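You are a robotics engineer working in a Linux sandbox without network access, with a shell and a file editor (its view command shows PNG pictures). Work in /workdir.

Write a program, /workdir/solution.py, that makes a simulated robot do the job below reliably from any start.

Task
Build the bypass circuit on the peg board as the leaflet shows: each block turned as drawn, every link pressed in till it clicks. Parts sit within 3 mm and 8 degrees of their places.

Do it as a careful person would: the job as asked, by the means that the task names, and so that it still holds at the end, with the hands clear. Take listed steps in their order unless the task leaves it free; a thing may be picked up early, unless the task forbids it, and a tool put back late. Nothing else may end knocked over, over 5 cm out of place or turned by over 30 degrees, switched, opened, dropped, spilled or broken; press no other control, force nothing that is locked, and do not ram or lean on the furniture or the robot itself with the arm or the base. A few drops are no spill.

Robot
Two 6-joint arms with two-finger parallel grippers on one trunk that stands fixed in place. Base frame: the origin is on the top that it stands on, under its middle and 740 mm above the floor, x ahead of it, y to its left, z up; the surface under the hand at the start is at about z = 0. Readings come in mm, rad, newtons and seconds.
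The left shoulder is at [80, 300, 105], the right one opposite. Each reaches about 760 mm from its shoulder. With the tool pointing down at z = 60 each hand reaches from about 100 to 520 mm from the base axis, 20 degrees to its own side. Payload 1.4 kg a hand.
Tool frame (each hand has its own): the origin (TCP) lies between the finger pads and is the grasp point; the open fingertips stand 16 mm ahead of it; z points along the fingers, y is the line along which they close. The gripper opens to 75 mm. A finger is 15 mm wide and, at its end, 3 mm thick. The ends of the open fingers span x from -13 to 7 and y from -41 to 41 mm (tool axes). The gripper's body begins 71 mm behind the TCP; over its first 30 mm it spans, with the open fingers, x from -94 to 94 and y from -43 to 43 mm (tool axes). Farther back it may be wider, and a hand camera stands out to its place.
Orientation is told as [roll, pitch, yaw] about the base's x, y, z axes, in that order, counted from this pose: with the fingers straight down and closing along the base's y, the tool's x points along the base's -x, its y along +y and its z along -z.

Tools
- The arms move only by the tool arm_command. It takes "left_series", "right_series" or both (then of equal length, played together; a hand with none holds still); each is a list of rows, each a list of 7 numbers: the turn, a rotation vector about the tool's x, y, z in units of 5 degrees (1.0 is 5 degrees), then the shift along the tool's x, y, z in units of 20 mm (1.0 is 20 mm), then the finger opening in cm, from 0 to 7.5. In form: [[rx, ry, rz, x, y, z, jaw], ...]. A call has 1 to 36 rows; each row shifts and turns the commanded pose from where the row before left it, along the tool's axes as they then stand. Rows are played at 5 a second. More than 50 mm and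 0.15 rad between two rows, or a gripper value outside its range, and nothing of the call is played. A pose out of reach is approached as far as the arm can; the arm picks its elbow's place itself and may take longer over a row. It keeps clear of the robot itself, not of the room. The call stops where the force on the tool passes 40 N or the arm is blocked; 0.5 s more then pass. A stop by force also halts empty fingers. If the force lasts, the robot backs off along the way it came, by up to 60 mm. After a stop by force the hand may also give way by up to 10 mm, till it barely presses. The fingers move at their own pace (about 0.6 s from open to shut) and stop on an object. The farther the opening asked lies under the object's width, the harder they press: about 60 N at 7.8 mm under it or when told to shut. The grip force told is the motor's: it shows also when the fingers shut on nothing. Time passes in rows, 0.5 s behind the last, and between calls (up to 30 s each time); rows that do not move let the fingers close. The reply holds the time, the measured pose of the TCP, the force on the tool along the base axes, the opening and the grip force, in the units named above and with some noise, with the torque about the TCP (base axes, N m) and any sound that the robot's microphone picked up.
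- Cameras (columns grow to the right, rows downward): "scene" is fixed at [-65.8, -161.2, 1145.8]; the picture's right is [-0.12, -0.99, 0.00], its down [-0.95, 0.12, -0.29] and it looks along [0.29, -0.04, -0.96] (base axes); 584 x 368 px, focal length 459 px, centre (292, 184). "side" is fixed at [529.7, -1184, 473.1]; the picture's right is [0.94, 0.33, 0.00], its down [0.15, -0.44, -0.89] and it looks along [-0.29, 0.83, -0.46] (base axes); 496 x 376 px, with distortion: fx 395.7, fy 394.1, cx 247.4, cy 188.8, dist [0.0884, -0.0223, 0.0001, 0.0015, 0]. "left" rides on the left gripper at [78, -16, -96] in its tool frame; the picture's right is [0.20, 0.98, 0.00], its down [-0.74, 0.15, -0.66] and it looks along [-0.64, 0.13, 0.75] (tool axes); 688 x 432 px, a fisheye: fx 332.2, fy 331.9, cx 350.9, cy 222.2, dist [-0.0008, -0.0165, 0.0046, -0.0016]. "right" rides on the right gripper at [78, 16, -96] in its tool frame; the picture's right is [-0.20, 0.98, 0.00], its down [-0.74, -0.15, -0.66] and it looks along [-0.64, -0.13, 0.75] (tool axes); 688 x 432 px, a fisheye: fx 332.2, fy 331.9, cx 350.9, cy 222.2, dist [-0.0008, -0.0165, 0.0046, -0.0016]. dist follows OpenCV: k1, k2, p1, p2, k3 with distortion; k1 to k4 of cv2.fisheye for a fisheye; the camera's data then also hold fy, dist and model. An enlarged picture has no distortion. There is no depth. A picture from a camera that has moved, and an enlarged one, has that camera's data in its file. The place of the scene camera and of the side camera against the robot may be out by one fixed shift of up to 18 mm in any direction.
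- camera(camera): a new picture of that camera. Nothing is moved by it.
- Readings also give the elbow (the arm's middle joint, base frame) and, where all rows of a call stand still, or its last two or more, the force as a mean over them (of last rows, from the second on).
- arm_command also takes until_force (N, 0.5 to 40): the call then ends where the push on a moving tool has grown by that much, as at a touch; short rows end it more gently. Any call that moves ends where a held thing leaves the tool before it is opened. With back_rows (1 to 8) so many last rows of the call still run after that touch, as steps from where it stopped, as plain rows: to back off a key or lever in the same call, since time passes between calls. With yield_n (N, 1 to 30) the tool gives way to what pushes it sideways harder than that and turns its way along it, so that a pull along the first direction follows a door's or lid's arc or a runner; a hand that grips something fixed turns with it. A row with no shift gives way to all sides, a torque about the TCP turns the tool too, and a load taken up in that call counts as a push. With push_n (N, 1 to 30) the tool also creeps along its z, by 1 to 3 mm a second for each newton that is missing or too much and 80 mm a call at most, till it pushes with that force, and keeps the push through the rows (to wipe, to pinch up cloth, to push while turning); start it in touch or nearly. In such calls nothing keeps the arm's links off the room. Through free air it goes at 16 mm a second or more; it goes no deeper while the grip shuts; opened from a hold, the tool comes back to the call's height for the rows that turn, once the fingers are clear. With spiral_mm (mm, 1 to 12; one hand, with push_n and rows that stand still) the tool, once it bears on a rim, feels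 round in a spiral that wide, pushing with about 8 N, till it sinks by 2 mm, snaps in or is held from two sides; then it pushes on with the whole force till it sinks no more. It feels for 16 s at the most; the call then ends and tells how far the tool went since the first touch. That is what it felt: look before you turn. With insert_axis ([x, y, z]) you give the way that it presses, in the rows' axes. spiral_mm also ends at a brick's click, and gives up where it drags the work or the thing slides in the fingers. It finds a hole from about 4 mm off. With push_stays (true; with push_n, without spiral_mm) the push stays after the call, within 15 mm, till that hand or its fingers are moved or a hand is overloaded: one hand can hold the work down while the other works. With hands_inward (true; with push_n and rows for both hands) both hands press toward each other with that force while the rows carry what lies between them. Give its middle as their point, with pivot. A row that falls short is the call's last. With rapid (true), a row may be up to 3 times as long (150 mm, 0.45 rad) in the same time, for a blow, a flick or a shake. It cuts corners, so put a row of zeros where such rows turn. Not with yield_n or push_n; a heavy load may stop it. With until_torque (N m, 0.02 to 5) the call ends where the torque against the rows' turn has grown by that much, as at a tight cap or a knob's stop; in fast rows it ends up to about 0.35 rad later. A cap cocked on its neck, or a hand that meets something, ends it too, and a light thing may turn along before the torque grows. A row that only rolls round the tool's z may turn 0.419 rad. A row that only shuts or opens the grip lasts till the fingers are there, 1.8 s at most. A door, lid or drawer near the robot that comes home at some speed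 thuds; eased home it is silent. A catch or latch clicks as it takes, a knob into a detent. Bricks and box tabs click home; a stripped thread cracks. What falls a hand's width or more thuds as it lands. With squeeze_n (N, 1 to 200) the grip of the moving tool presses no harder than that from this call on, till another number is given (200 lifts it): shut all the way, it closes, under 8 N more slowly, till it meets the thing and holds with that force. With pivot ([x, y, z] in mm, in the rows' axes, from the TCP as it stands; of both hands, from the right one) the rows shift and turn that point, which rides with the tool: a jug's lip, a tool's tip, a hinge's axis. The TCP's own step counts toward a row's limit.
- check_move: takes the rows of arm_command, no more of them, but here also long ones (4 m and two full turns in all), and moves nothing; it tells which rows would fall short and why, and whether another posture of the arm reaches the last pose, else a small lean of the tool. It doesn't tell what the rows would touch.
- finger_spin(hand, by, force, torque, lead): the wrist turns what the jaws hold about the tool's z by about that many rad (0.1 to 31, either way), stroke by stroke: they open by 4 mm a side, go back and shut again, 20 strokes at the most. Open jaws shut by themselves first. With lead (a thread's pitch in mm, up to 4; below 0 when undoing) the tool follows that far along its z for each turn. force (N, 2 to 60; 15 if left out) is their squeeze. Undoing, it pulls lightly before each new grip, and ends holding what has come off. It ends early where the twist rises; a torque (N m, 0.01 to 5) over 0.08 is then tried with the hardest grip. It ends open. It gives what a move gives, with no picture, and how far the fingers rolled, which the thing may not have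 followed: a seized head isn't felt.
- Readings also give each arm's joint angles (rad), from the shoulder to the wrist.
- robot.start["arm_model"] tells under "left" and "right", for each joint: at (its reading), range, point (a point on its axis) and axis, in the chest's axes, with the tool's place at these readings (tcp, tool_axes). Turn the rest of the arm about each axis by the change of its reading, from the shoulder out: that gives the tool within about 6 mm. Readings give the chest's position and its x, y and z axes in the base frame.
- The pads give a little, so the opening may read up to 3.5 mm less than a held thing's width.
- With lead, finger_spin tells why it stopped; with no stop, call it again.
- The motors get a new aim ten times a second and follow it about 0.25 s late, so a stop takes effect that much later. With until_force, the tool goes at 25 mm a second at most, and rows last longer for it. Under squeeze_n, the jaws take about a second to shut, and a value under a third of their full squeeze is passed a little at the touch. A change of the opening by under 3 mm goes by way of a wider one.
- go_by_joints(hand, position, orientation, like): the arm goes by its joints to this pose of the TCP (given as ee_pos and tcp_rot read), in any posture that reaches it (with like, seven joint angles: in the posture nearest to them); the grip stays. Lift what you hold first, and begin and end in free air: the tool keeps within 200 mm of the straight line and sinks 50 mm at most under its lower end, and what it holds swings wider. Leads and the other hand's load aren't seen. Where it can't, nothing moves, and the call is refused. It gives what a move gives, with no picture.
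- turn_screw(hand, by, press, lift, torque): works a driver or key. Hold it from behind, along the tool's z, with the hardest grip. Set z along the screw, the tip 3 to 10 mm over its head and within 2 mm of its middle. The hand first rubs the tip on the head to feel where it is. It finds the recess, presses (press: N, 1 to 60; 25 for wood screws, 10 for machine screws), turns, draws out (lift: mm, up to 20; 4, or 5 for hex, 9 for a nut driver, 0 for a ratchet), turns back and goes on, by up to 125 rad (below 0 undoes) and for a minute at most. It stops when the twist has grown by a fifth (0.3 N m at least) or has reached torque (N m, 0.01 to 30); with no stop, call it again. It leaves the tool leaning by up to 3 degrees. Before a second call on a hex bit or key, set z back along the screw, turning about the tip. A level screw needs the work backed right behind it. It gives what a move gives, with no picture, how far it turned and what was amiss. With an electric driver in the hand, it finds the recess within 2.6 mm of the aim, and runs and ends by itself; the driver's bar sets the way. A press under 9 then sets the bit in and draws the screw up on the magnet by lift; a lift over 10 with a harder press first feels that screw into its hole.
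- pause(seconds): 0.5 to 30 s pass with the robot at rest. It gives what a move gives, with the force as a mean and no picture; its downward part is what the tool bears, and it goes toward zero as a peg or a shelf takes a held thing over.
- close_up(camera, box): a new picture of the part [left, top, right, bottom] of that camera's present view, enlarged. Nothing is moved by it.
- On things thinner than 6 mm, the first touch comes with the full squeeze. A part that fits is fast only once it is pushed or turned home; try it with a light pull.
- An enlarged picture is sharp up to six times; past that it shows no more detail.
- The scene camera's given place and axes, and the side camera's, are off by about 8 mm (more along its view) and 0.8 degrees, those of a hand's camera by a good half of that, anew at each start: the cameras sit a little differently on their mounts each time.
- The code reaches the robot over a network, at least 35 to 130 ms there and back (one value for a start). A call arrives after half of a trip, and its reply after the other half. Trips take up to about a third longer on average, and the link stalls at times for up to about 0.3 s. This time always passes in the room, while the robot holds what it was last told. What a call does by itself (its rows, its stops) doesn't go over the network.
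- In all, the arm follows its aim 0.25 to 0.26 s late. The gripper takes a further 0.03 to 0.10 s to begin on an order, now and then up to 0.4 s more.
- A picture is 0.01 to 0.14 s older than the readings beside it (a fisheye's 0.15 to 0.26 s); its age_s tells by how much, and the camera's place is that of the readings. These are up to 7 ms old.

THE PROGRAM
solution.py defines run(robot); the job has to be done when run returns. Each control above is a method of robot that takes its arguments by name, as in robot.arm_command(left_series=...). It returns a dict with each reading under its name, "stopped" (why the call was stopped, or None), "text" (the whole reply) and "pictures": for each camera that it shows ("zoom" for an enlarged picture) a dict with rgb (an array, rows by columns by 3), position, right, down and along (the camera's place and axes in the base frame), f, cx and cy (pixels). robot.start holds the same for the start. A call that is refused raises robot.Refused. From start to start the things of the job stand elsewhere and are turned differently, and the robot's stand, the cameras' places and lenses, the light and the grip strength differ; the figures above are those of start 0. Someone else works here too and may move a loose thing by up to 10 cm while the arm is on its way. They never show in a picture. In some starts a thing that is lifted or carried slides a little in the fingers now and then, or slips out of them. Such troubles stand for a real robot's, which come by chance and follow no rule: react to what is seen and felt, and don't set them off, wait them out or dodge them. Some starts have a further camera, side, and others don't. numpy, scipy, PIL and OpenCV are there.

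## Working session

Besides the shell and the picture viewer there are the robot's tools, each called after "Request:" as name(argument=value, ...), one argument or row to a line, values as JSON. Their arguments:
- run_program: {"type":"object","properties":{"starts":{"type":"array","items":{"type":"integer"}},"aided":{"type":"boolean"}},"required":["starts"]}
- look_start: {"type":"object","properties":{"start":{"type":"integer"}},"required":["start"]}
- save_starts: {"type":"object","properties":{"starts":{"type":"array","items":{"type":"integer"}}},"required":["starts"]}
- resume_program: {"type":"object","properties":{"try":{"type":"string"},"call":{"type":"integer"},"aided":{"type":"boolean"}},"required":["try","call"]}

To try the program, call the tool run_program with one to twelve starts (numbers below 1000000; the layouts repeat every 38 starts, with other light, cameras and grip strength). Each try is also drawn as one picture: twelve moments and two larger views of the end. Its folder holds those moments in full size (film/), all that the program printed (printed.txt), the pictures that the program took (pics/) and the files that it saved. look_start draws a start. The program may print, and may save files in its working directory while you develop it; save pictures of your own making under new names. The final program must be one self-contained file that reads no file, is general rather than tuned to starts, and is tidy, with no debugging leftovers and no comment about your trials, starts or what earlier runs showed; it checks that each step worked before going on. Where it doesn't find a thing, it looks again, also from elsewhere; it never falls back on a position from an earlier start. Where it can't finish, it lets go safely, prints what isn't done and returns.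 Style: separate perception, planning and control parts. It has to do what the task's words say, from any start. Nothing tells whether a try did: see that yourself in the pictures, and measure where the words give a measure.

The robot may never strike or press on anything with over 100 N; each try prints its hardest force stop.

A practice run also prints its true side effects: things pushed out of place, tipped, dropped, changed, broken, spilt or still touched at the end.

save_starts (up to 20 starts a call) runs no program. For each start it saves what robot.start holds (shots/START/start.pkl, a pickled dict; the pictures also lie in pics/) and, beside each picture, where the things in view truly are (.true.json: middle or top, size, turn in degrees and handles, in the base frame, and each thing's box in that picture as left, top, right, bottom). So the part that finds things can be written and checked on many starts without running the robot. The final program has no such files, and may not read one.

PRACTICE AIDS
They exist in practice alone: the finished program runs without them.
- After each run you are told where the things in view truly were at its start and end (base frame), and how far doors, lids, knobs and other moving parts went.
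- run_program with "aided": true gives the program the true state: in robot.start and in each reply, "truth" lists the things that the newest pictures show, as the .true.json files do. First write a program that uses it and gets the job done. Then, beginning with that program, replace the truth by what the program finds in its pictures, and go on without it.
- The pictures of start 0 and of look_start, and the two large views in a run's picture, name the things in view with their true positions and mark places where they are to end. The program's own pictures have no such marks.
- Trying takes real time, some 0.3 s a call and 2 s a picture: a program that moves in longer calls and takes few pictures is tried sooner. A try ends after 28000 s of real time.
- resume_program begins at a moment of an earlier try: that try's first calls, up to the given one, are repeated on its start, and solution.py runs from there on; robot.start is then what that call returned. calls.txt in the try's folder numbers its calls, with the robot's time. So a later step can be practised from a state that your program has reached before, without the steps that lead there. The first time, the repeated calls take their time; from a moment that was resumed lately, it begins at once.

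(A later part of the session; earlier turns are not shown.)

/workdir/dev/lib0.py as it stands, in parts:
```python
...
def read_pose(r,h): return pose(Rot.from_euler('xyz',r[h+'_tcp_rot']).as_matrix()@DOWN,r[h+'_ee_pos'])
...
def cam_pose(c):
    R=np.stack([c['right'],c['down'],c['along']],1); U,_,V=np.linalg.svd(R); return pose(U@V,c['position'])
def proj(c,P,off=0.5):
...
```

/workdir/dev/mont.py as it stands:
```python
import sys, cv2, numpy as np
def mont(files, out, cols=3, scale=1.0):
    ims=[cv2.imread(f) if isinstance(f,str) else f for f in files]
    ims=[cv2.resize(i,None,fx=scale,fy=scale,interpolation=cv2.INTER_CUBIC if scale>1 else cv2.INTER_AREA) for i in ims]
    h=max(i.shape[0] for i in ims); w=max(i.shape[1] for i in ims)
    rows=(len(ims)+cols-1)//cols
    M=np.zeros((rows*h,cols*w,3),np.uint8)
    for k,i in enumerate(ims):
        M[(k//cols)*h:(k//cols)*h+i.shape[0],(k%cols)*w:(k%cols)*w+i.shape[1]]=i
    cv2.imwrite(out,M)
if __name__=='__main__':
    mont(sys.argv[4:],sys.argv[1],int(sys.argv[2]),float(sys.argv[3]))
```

View /workdir/dev/m1.png

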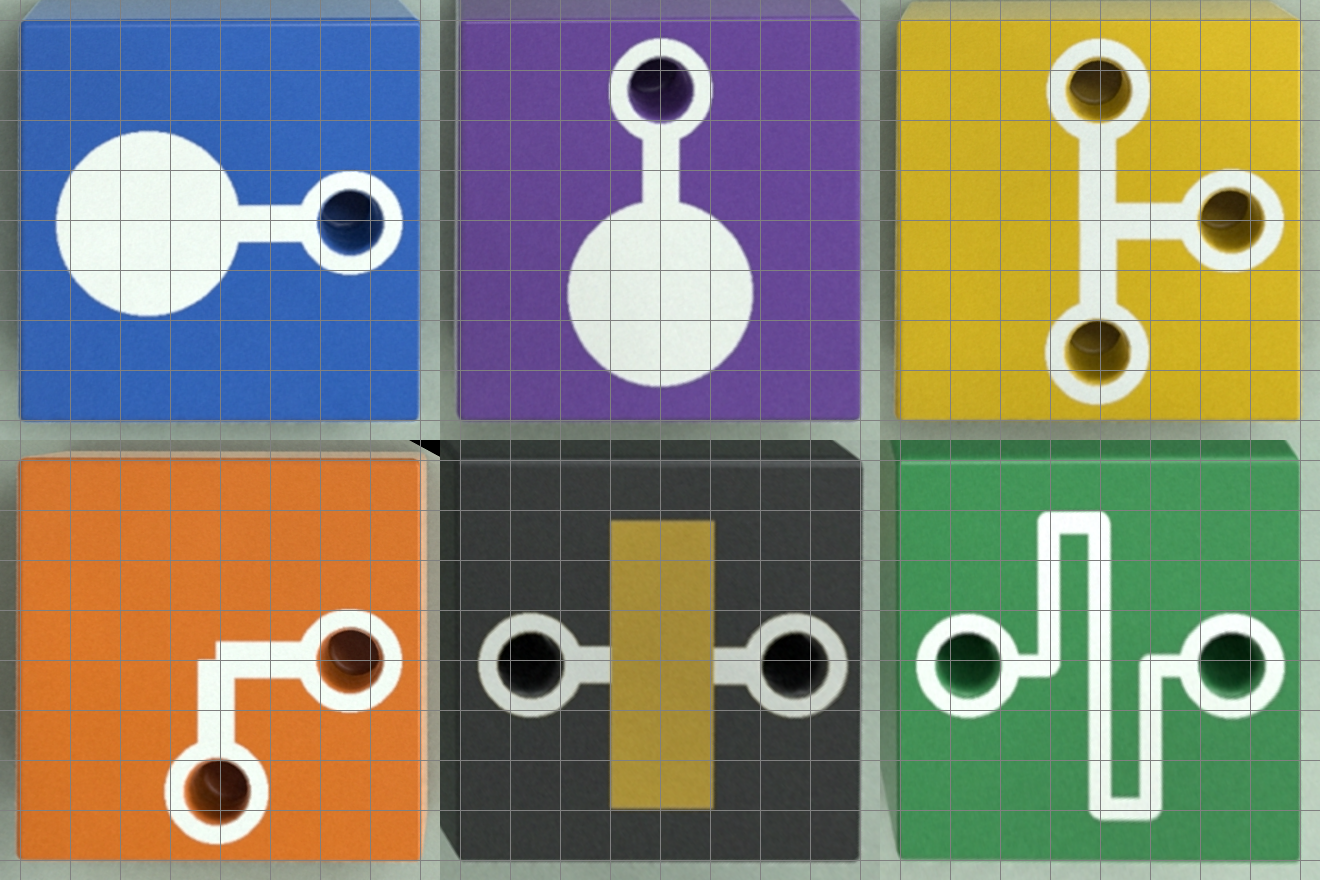

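```bash
cd /workdir; mkdir -p src
cat > src/00_head.py <<'E'
"""Build the bypass circuit on the peg board.

Lengths are in mm and angles in rad.  Poses are 4 x 4 matrices.
"""
import itertools
from dataclasses import dataclass

import cv2
import numpy as np
from scipy.spatial import ConvexHull
from scipy.spatial.transform import Rotation


# ======================================================================
# Geometry
# ======================================================================

DEG = np.pi / 180


def turn(vector):
    return Rotation.from_rotvec(vector).as_matrix()


def turn_vector(matrix):
    return Rotation.from_matrix(matrix).as_rotvec()


def rot_x(angle):
    c, s = np.cos(angle), np.sin(angle)
    return np.array([[1, 0, 0], [0, c, -s], [0, s, c]])


def rot_y(angle):
    c, s = np.cos(angle), np.sin(angle)
    return np.array([[c, 0, s], [0, 1, 0], [-s, 0, c]])


def rot_z(angle):
    c, s = np.cos(angle), np.sin(angle)
    return np.array([[c, -s, 0], [s, c, 0], [0, 0, 1]])


def pose(rotation=np.eye(3), position=(0, 0, 0)):
    result = np.eye(4)
    result[:3, :3] = rotation
    result[:3, 3] = position
    return result


def shift(x, y, z):
    return pose(position=(x, y, z))


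def flat_pose(x, y, yaw, z=0.0):
    return pose(rot_z(yaw), (x, y, z))


def inverse(frame):
    return pose(frame[:3, :3].T, -frame[:3, :3].T @ frame[:3, 3])


def apply(frame, points):
    return np.asarray(points) @ frame[:3, :3].T + frame[:3, 3]


def twist_pose(twist):
    """The pose of a twist: a rotation vector followed by a shift."""
    return pose(turn(twist[:3]), twist[3:])


def pose_twist(frame):
    return np.concatenate([turn_vector(frame[:3, :3]), frame[:3, 3]])


def yaw_of(frame):
    return np.arctan2(frame[1, 0], frame[0, 0])


def wrap(angle, period=2 * np.pi):
    return (angle + period / 2) % period - period / 2


def unit(vectors):
    return vectors / (np.linalg.norm(vectors, axis=-1, keepdims=True) + 1e-12)


def spread(tilt, yaw, sideways, height):
    """Standard deviations of a twist, from degrees and mm."""
    return np.array([tilt * DEG, tilt * DEG, yaw * DEG, sideways, sideways, height])


E
cat > src/10_shapes.py <<'E'
# ======================================================================
# Shapes
# ======================================================================

class Solid:
    """A convex body: its bounding planes and points along its edges."""

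    def __init__(self, corners, spacing=1.5, creases=True):
        self.corners = corners = np.asarray(corners, float)
        hull = ConvexHull(corners)
        self.planes = np.unique(hull.equations.round(5), axis=0)
        self.centre = (corners.min(0) + corners.max(0)) / 2
        self.radius = np.linalg.norm(corners - self.centre, axis=1).max()
        rows = []
        for face, others in enumerate(hull.neighbors):
            for k, other in enumerate(others):
                normals = hull.equations[[face, other], :3]
                if other < face or normals[0] @ normals[1] > 0.9999:
                    continue
                a, b = corners[np.delete(hull.simplices[face], k)]
                count = max(1, int(np.linalg.norm(b - a) / spacing))
                for s in (np.arange(count) + 0.5) / count:
                    rows.append([a + s * (b - a), unit(b - a), *normals])
        self.points, self.tangents, self.normal_a, self.normal_b = np.transpose(rows, (1, 0, 2))
        self.sharp = creases & (np.sum(self.normal_a * self.normal_b, 1) < 0.8)

    def outline(self, eye):
        """Which edge points show from the eye: the silhouette and the sharp creases."""
        sight = eye - self.points
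        a = np.sum(sight * self.normal_a, 1) > 0
        b = np.sum(sight * self.normal_b, 1) > 0
        return (a != b) | (a & b & self.sharp)

    def hides(self, points, eye, margin=0.0):
        """Which points this body, grown by the margin, hides from the eye."""
        start = points @ self.planes[:, :3].T + self.planes[:, 3] - margin
        end = self.planes[:, :3] @ eye + self.planes[:, 3] - margin
        crossing = start / (start - end + 1e-12)
        enter = np.where(start > 0, np.where(end > 0, 2.0, crossing), 0.0).max(1)
        leave = np.where((start <= 0) & (end > 0), crossing, 1.0).min(1)
        return enter < leave

    def distance(self, points):
        """Signed distance of points from the body (a lower bound near its edges)."""
        return (points @ self.planes[:, :3].T + self.planes[:, 3]).max(-1)


def box(low, high, **options):
    return Solid(list(itertools.product(*zip(low, high))), **options)


def rounded_box(length, width, bottom, top, corner, fillet, **options):
    """A box with rounded upright edges and filleted top and bottom edges."""
    points = []
    for lift in np.radians([0, 45, 90]):
        inset, rise = fillet * (1 - np.cos(lift)), fillet * (1 - np.sin(lift))
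        for angle, sx, sy in itertools.product(np.radians([0, 22.5, 45, 67.5, 90]), (-1, 1), (-1, 1)):
            x = sx * (length / 2 - corner + (corner - inset) * np.cos(angle))
            y = sy * (width / 2 - corner + (corner - inset) * np.sin(angle))
            points += [(x, y, bottom + rise), (x, y, top - rise)]
    return Solid(np.unique(np.round(points, 6), axis=0), creases=False, **options)


class Shape:
    """A rigid thing as a camera sees it: convex bodies and, on top, a printed pattern."""

    def __init__(self, solids, marks=None, covers=None):
        self.solids = solids
        self.marks = marks
        self.covers = solids if covers is None else covers

    def outline(self, eye):
        """Visible edge points, their tangents and their polarity (1: brighter to the left)."""
        points, tangents, signs = [], [], []
        for solid in self.solids:
            shown = solid.outline(eye)
            for other in self.solids:
                if other is not solid and shown.any():
                    shown[shown] = ~other.hides(solid.points[shown], eye, -0.05)
            points.append(solid.points[shown])
            tangents.append(solid.tangents[shown])
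            signs.append(np.zeros(shown.sum()))
        if self.marks is not None and unit(eye - self.marks[0].mean(0))[2] > 0.15:
            points.append(self.marks[0])
            tangents.append(self.marks[1])
            signs.append(np.ones(len(self.marks[0])))
        return np.concatenate(points), np.concatenate(tangents), np.concatenate(signs)


E
cat > src/20_vision.py <<'E'
# ======================================================================
# Perception: pictures and the fitting of shapes to their edges
# ======================================================================

class Picture:
    """A camera picture with its lens model."""

    def __init__(self, data):
        self.rgb = data["rgb"]
        self.height, self.width = self.rgb.shape[:2]
        self.focal = np.array([data["f"], data.get("fy", data["f"])])
        self.centre = np.array([data["cx"], data["cy"]]) - 0.5
        self.fisheye = data["dist"] if data.get("model") == "fisheye" else None
        u, _, vt = np.linalg.svd(np.stack([data["right"], data["down"], data["along"]], 1))
        self.told = pose(u @ vt, data["position"])
        self.smooth = cv2.GaussianBlur(self.rgb.astype(np.float32), (0, 0), 0.7)

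    def project(self, points):
        """Pixels of points given in the camera's frame."""
        if self.fisheye is None:
            return points[..., :2] / np.maximum(points[..., 2:], 1e-3) * self.focal + self.centre
        radius = np.linalg.norm(points[..., :2], axis=-1, keepdims=True) + 1e-9
        angle = np.minimum(np.arctan2(radius, points[..., 2:]), 1.5)
        bent = angle * np.polyval([*self.fisheye[::-1], 1.0], angle * angle)
        return points[..., :2] * bent / radius * self.focal + self.centre

    def contains(self, pixels, border=3):
        inside = np.all((pixels > border) & (pixels < [self.width - 1 - border, self.height - 1 - border]), -1)
        if self.fisheye is not None:
            inside &= np.linalg.norm((pixels - self.centre) / self.focal, axis=-1) < 1.0
        return inside

    def sample(self, pixels):
        grid = pixels.astype(np.float32)
        return cv2.remap(self.smooth, grid[..., 0], grid[..., 1], cv2.INTER_LINEAR, borderMode=cv2.BORDER_REPLICATE)

    def edge_offsets(self, pixels, normals, signs, reach, keep=4):
        """The strongest edges across each pixel: offsets along the normal, and strengths."""
        steps = np.arange(-reach - 2, reach + 3)
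        line = pixels[:, None] + steps[:, None] * normals[:, None]
        along = normals[:, None, ::-1] * [1, -1]
        profile = sum(self.sample(line + s * along) for s in (-1.5, 0, 1.5)) / 3
        slope = (profile[:, 2:] - profile[:, :-2]) / 2
        bright = slope.mean(-1)
        tint = np.linalg.norm(slope - bright[..., None], axis=-1)
        strength = np.where(signs[:, None] == 0, np.hypot(bright, 1.5 * tint), np.maximum(bright * signs[:, None], 0))
        left, middle, right = strength[:, :-2], strength[:, 1:-1], strength[:, 2:]
        peaks = np.where((middle > left) & (middle >= right), middle, 0)
        offsets = steps[2:-2] + 0.5 * (left - right) / np.minimum(left - 2 * middle + right, -1e-6)
        best = np.argsort(-peaks, 1)[:, :keep]
        return np.take_along_axis(offsets, best, 1), np.take_along_axis(peaks, best, 1)

    def edge_maps(self, blur):
        """Edge evidence for eight directions of the normal, spread over `blur` pixels."""
        gx = cv2.Sobel(self.smooth, cv2.CV_32F, 1, 0) / 8
        gy = cv2.Sobel(self.smooth, cv2.CV_32F, 0, 1) / 8
        maps = []
        for angle in np.arange(8) * np.pi / 8:
            across = np.linalg.norm(gx * np.float32(np.cos(angle)) + gy * np.float32(np.sin(angle)), axis=-1)
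            along = np.linalg.norm(gy * np.float32(np.cos(angle)) - gx * np.float32(np.sin(angle)), axis=-1)
            evidence = cv2.GaussianBlur(across - 1.5 * along, (0, 0), 1.0)
            evidence = np.clip(evidence / 5, 0, 1)
            evidence = cv2.dilate(evidence, np.ones((2 * int(blur / 2) + 1,) * 2, np.uint8))
            maps.append(cv2.GaussianBlur(evidence, (0, 0), blur / 2))
        return np.array(maps)


@dataclass
class Fit:
    pose: np.ndarray          # of the fitted group, in the frame of the views
    information: np.ndarray   # 6 x 6, on a twist in the group's own frame
    support: float            # share of the visible outline that lies on an edge
    count: int                # number of visible outline points


def visible_outline(members, blockers, group, camera):
    """Outline of the members (shape, pose in the group) in the group's frame.

    The blockers (solid, pose, margin) stand in the same frame as the group and the camera.
    """
    eye = (inverse(group) @ camera)[:3, 3]
    covers = [(solid, inverse(frame) @ group, margin, None) for solid, frame, margin in blockers]
    found = []
    for index, (shape, frame) in enumerate(members):
        points, tangents, signs = shape.outline(apply(inverse(frame), eye))
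        found.append((apply(frame, points), tangents @ frame[:3, :3].T, signs, np.full(len(signs), index)))
        if len(members) > 1:
            covers += [(solid, inverse(frame), -0.05, index) for solid in shape.covers]
    points, tangents, signs, owners = map(np.concatenate, zip(*found))
    shown = np.ones(len(points), bool)
    rays = unit(points - eye)
    for solid, into, margin, owner in covers:
        offset = apply(inverse(into), solid.centre) - eye
        near = shown & (owners != owner) & (offset @ offset - (rays @ offset) ** 2 < (solid.radius + 2 * abs(margin)) ** 2)
        if near.any():
            shown[near] = ~solid.hides(apply(into, points[near]), apply(into, eye), margin)
    return points[shown], tangents[shown], signs[shown]


def image_normals(picture, seen, points, tangents):
    """Pixels of outline points and the unit normals to the left of their tangents."""
    pixels = picture.project(apply(seen, points))
    along = unit(picture.project(apply(seen, points + 0.05 * tangents)) - pixels)
    return pixels, along[..., ::-1] * [1, -1]


def fit_pose(members, views, guess, deviation, blockers=(), reaches=(3.0, 1.5, 0.8), start=None):
    """Fit a rigid group of shapes to the edges in views (picture, camera pose).

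    The guess with its deviation (of a twist in the group's frame) is the prior.
    Edges are sought within each of the reaches (mm) in turn.
    """
    prior = np.diag(1 / np.square(deviation))
    group = guess if start is None else start
    for reach in reaches:
        rows, offsets, strengths, scales = [], [], [], []
        for picture, camera in views:
            points, tangents, signs = visible_outline(members, blockers, group, camera)
            seen = inverse(camera) @ group
            pixels, normals = image_normals(picture, seen, points, tangents)
            inside = picture.contains(pixels)
            if inside.sum() < 4:
                continue
            points, pixels, normals, signs = points[inside], pixels[inside], normals[inside], signs[inside]
            motion = np.stack([np.sum((picture.project(apply(seen, points + 0.01 * axis)) - pixels) * normals, 1) / 0.01
                               for axis in np.eye(3)], 1)
            scale = np.linalg.norm(motion, axis=1)
            window = np.maximum(reach * scale, 2.0)
            offset, strength = picture.edge_offsets(pixels, normals, signs, int(np.ceil(window.max())))
            rows.append(np.hstack([np.cross(points, motion), motion]))
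            offsets.append(offset)
            strengths.append(np.where(np.abs(offset) <= window[:, None], strength, 0))
            scales.append(scale)
        if not rows:
            return Fit(guess, np.zeros((6, 6)), 0.0, 0)
        rows, offsets, strengths, scales = map(np.concatenate, (rows, offsets, strengths, scales))
        trust = np.clip((strengths - 1.2) / 5, 0, 1) * np.sqrt(strengths / (strengths.max(1, keepdims=True) + 1e-6))
        noise = np.hypot(0.45, 0.1 * scales)
        away = pose_twist(inverse(guess) @ group)
        step = np.zeros(6)
        for narrowing in (0.6, 0.45, 0.33, 0.25, 0.2, 0.2):
            width = np.hypot(noise, narrowing * reach * scales)
            errors = offsets - (rows @ step)[:, None]
            weights = trust * np.exp(-0.5 * (errors / width[:, None]) ** 2)
            chosen = np.arange(len(rows)), weights.argmax(1)
            weight = weights[chosen] / (6 * width ** 2)
            information = rows.T @ (rows * weight[:, None])
            step = np.linalg.solve(information + prior, rows.T @ (weight * offsets[chosen]) - prior @ away)
        group = group @ twist_pose(step)
    on_edge = (np.abs(errors) < 2 * width[:, None]) & (strengths > 2.0)
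    return Fit(group, information, float(on_edge.any(1).mean()), len(rows))


def search_poses(members, view, guess, twists, blur, blockers=(), best=4, most=250):
    """The best distinct poses among the guess moved by each of the twists."""
    picture, camera = view
    points, tangents, _ = visible_outline(members, blockers, guess, camera)
    seen = inverse(camera) @ guess
    inside = np.flatnonzero(picture.contains(picture.project(apply(seen, points))))
    if len(inside) < 10:
        return [guess]
    picked = inside[np.linspace(0, len(inside) - 1, min(most, len(inside))).astype(int)]
    points, tangents = points[picked], tangents[picked]
    maps = picture.edge_maps(blur)
    scores, probes = [], []
    for chunk in np.array_split(twists, len(twists) // 1000 + 1):
        turns = turn(chunk[:, :3]).transpose(0, 2, 1)
        pixels, normals = image_normals(picture, seen, points @ turns + chunk[:, None, 3:], tangents @ turns)
        bins = np.round(np.arctan2(normals[..., 1], normals[..., 0]) * 8 / np.pi).astype(int) % 8
        cells = np.clip(np.round(pixels), 0, [picture.width - 1, picture.height - 1]).astype(int)
        scores.append(np.where(picture.contains(pixels), maps[bins, cells[..., 1], cells[..., 0]], 0.15).mean(1))
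        probes.append(pixels[:, ::max(1, len(points) // 8)])
    scores, probes = np.concatenate(scores), np.concatenate(probes)
    found = []
    for _ in range(best):
        top = scores.argmax()
        found.append(guess @ twist_pose(twists[top]))
        scores[np.linalg.norm(probes - probes[top], axis=-1).max(1) < 2 * blur] = -1
    return found


def twist_grid(*axes):
    """All twists on a grid; each axis is 0 or (half range, step)."""
    values = [[0.0] if not axis else np.arange(-int(axis[0] / axis[1]), int(axis[0] / axis[1]) + 1) * axis[1]
              for axis in axes]
    return np.stack(np.meshgrid(*values, indexing="ij"), -1).reshape(-1, 6)


E
cat > dev/build.py <<'E'
import glob,sys
def source(): return ''.join(open(f).read() for f in sorted(glob.glob('/workdir/src/*.py')))
def load(g):
    for f in sorted(glob.glob('/workdir/src/*.py')): exec(compile(open(f).read(),f,'exec'),g)
if __name__=='__main__':
    s=source().rstrip()+'\n'
    for f in sys.argv[1:]: s+='\n\n'+open(f).read()
    open('/workdir/solution.py','w').write(s); print(len(s.splitlines()),'lines')
E
cat > dev/env.py <<'E'
import sys,pickle,glob,json,time; sys.path.insert(0,'/workdir/dev')
import build; build.load(globals())
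from mont import mont
np.set_printoptions(precision=2,suppress=True,linewidth=170)
def overlay(pic,cam,members,group,blockers=(),img=None,col=(0,0,255),k=1):
    if img is None: img=cv2.resize(np.ascontiguousarray(pic.rgb[...,::-1]),None,fx=k,fy=k,interpolation=cv2.INTER_CUBIC)
    p,t,s=visible_outline(members,blockers,group,cam); uv=pic.project(apply(inverse(cam)@group,p))
    for u in uv[pic.contains(uv)]: cv2.circle(img,tuple(int(x) for x in ((u+.5)*k-.5)*16),12,col,-1,cv2.LINE_AA,4)
    return img
E
cat > dev/fitboard.py <<'E'
from env import *
import lib0
def board(L=240,W=200,H=10,px=72,py=60,pw=18,ph=6,ch=1.5,fil=1.5):
    m=[(Shape([rounded_box(W,L,-5,H,2.0,fil,spacing=3)]),np.eye(4))]
    peg=Shape([Solid([(sx*a,sy*a,z) for sx in (-1,1) for sy in (-1,1) for a,z in ((pw/2,0),(pw/2,ph-ch),(pw/2-ch,ph))])])
    m[0]=(Shape([rounded_box(W,L,0,H,2.0,fil,spacing=3)]),np.eye(4))
    for i,j in [(0,1.5)]+[(i,j) for i in (-1,0,1) for j in (.5,-.5,-1.5)]: m.append((peg,shift(i*px,j*py,H)))
    return m
def fingers(w):
    return [Solid([(x,s*(w/2+y),z) for x,y,z in [(7,0,16),(7,4,16),(-12,0,16),(-12,4,16),(7,0,-45),(7,26,-30),(7,26,-45),(-70,0,-45),(-70,26,-45)]]) for s in (-1,1)]+[box((-94,-70,-100),(9,70,-42))]
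if __name__=='__main__':
  out={}
  for run,B in (('0',(358,-338)),('7',(280,0))):
    log=pickle.load(open(f'/workdir/runs/008_start{run}/log.pkl','rb')); M=board(); res=[]; ims=[]
    for k,(h,r,c,Tg) in enumerate(log):
        t=time.time(); pic=Picture(c); cam=pic.told; tool=lib0.read_pose(r,h)
        bl=[(s,tool,5) for s in fingers(75)]
        piv=tool@shift(-44,0,-166); G=[(s,inverse(piv)@shift(*B,0)@f) for s,f in M]
        piv=cam; G=[(s,inverse(piv)@shift(*B,0)@f) for s,f in M]
        cands=search_poses(G,(pic,cam),piv,twist_grid((9*DEG,1.5*DEG),(9*DEG,1.5*DEG),(7.5*DEG,2.5*DEG),0,0,(16,8)),8,bl,best=5)
        fits=[fit_pose(G,[(pic,cam)],piv,spread(6,6,20,20),bl,reaches=(8,5,3,1.5,1),start=s) for s in cands]
        f=max(fits,key=lambda f:f.support); Tb=f.pose@inverse(piv)@shift(*B,0)
        res.append(inverse(cam)@Tb)
        print(k,h,round(f.support,2),f.count,[round(x.support,2) for x in fits],np.degrees(turn_vector(Tb[:3,:3])),Tb[:3,3],round(time.time()-t,1)) if k%6==0 or f.support<.6 else 0
        if k<4: ims.append(overlay(pic,cam,M,Tb,bl))
    out[run]=res
    if run=='0': mont(ims,'/workdir/dev/m1.png',2,1)
  pickle.dump(out,open('/workdir/dev/boardfit.pkl','wb'))
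E
cd dev; python3 fitboard.py
```

```text
0 right 0.67 1055 [0.67, 0.65, 0.67, 0.57, 0.64] [ 1.905  0.392 -1.342] [ 360.34  -350.37     4.238] 0.5
6 right 0.73 661 [0.73, 0.73, 0.73, 0.43, 0.32] [ 2.589  0.99  -0.993] [ 356.453 -346.43     2.087] 0.4
12 right 0.56 238 [0.56, 0.51, 0.53, 0.5, 0.53] [ 0.428 -0.366 -3.09 ] [ 359.191 -351.997    5.874] 0.3
18 right 0.73 1101 [0.73, 0.73, 0.73, 0.73, 0.73] [ 0.627  1.903 -1.01 ] [ 359.624 -347.146    3.896] 0.4
24 right 0.75 177 [0.75, 0.5, 0.46, 0.39, 0.34] [ 0.786  1.429 -0.889] [ 357.639 -348.268    0.051] 0.3
30 right 0.71 782 [0.71, 0.71, 0.59, 0.5, 0.71] [ 2.437  0.685 -1.261] [ 359.66  -346.228    3.921] 0.4
35 right 0.55 548 [0.55, 0.55, 0.54, 0.55, 0.53] [ 1.288  1.757 -1.109] [ 357.192 -349.102    3.466] 0.4
36 right 0.74 865 [0.74, 0.74, 0.63, 0.63, 0.74] [ 0.549  1.588 -1.366] [ 361.801 -348.332    4.653] 0.4
42 right 0.82 271 [0.73, 0.58, 0.71, 0.6, 0.82] [ 3.167  1.122 -1.119] [ 357.808 -350.88    -2.415] 0.4
0 right 0.71 891 [0.71, 0.71, 0.71, 0.71, 0.71] [-0.807  2.123  1.322] [311.415  -4.802   9.251] 0.5
6 right 0.7 1103 [0.7, 0.7, 0.7, 0.43, 0.7] [-0.477  0.509  1.989] [310.999   0.88   10.397] 0.4
12 right 0.71 995 [0.68, 0.71, 0.67, 0.67, 0.64] [-0.505  2.306  1.347] [313.023  -5.368  12.935] 0.4
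18 right 0.69 846 [0.69, 0.57, 0.69, 0.39, 0.59] [-0.751  0.525  1.552] [309.321  -2.804  11.077] 0.4
24 right 0.76 711 [0.34, 0.76, 0.5, 0.52, 0.35] [-1.667  1.608  1.628] [312.341  -1.292   9.946] 0.4
27 right 0.58 808 [0.5, 0.52, 0.44, 0.58, 0.49] [-1.868  0.833  1.937] [309.342   1.06   10.95 ] 0.4
30 left 0.67 505 [0.67, 0.67, 0.67, 0.67, 0.67] [-1.606  1.108 -2.614] [304.3    -6.803  10.474] 0.4
36 left 0.7 961 [0.7, 0.64, 0.51, 0.7, 0.62] [-1.957  0.164 -2.401] [308.198  -9.247  11.907] 0.4
42 left 0.68 984 [0.67, 0.68, 0.54, 0.68, 0.68] [-2.436  0.285 -2.214] [309.562  -8.448  10.765] 0.4
48 left 0.78 522 [0.78, 0.78, 0.78, 0.69, 0.78] [-0.85   1.626 -2.431] [305.115  -7.784   9.981] 0.4
53 left 0.59 707 [0.58, 0.59, 0.47, 0.3, 0.44] [ 0.7   -0.621 -2.258] [304.319  -2.939   8.551] 0.4
54 left 0.76 683 [0.75, 0.5, 0.76, 0.76, 0.74] [ 0.302  1.158 -2.759] [305.075  -2.891  11.153] 0.4
55 left 0.48 811 [0.45, 0.3, 0.48, 0.27, 0.34] [-4.295  1.064 -3.033] [307.135  -7.742  15.086] 0.4
59 left 0.59 1242 [0.59, 0.59, 0.59, 0.59, 0.46] [-1.598  0.635 -2.201] [309.014  -7.247  10.567] 0.5
```

View /workdir/dev/m1.png

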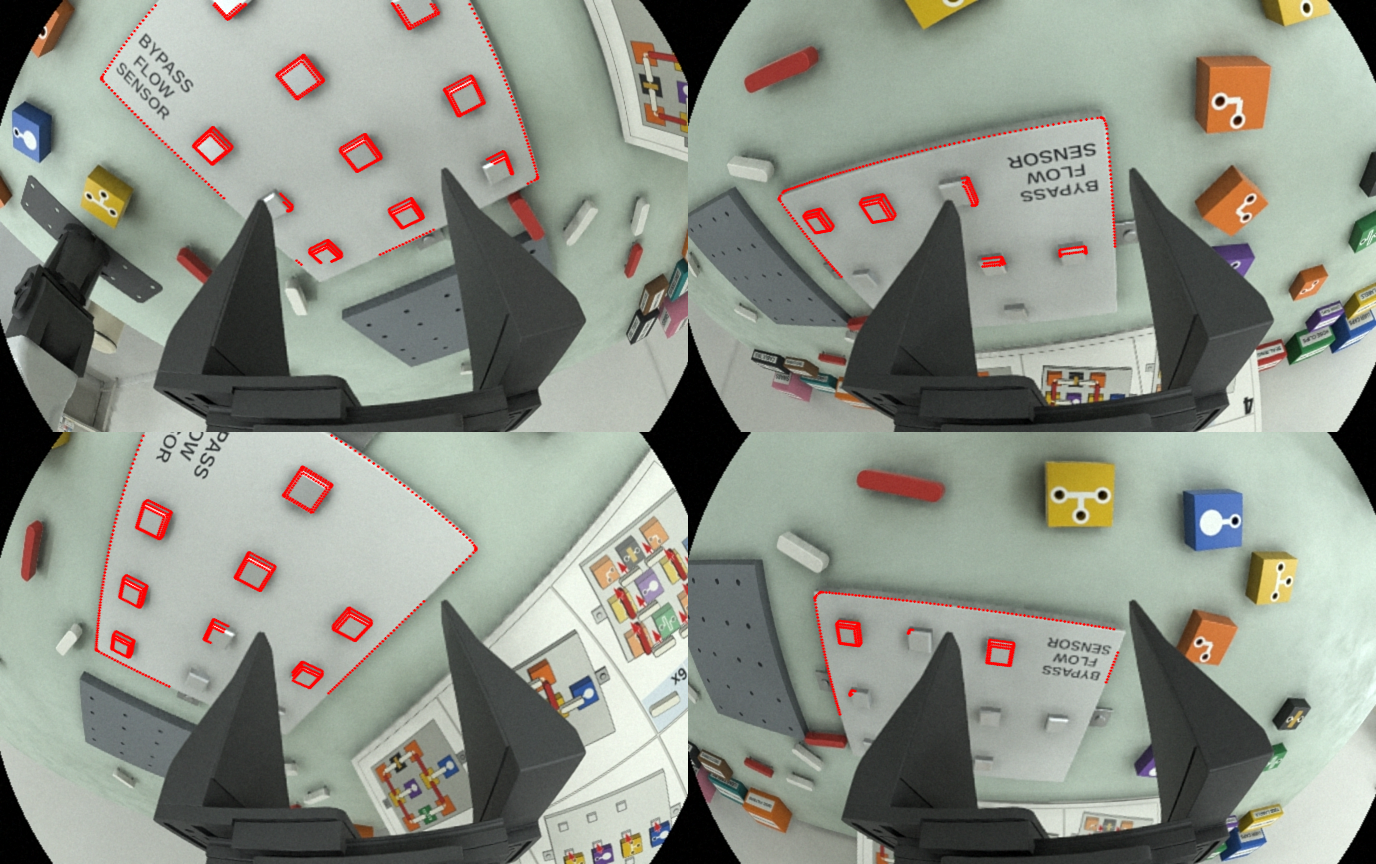

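```bash
cd /workdir; ls; ls dev src runs | head -100
```

```text
dev
pics
runs
shots
solution.py
src
start0
dev:
__pycache__
boardfit.pkl
build.py
env.py
fitboard.py
kin.py
lib0.py
m1.png
m2.png
mont.py
ortho0.py
t.py

runs:
002_start7
003_start0
004_start0
005_start0
005_start3
005_start8
006_start1
006_start10
006_start11
006_start12
006_start13
006_start14
006_start2
006_start4
006_start5
006_start6
006_start7
006_start9
007_start15
007_start16
007_start17
007_start18
007_start19
008_start0
008_start7
009_start0

src:
00_head.py
10_shapes.py
20_vision.py
```

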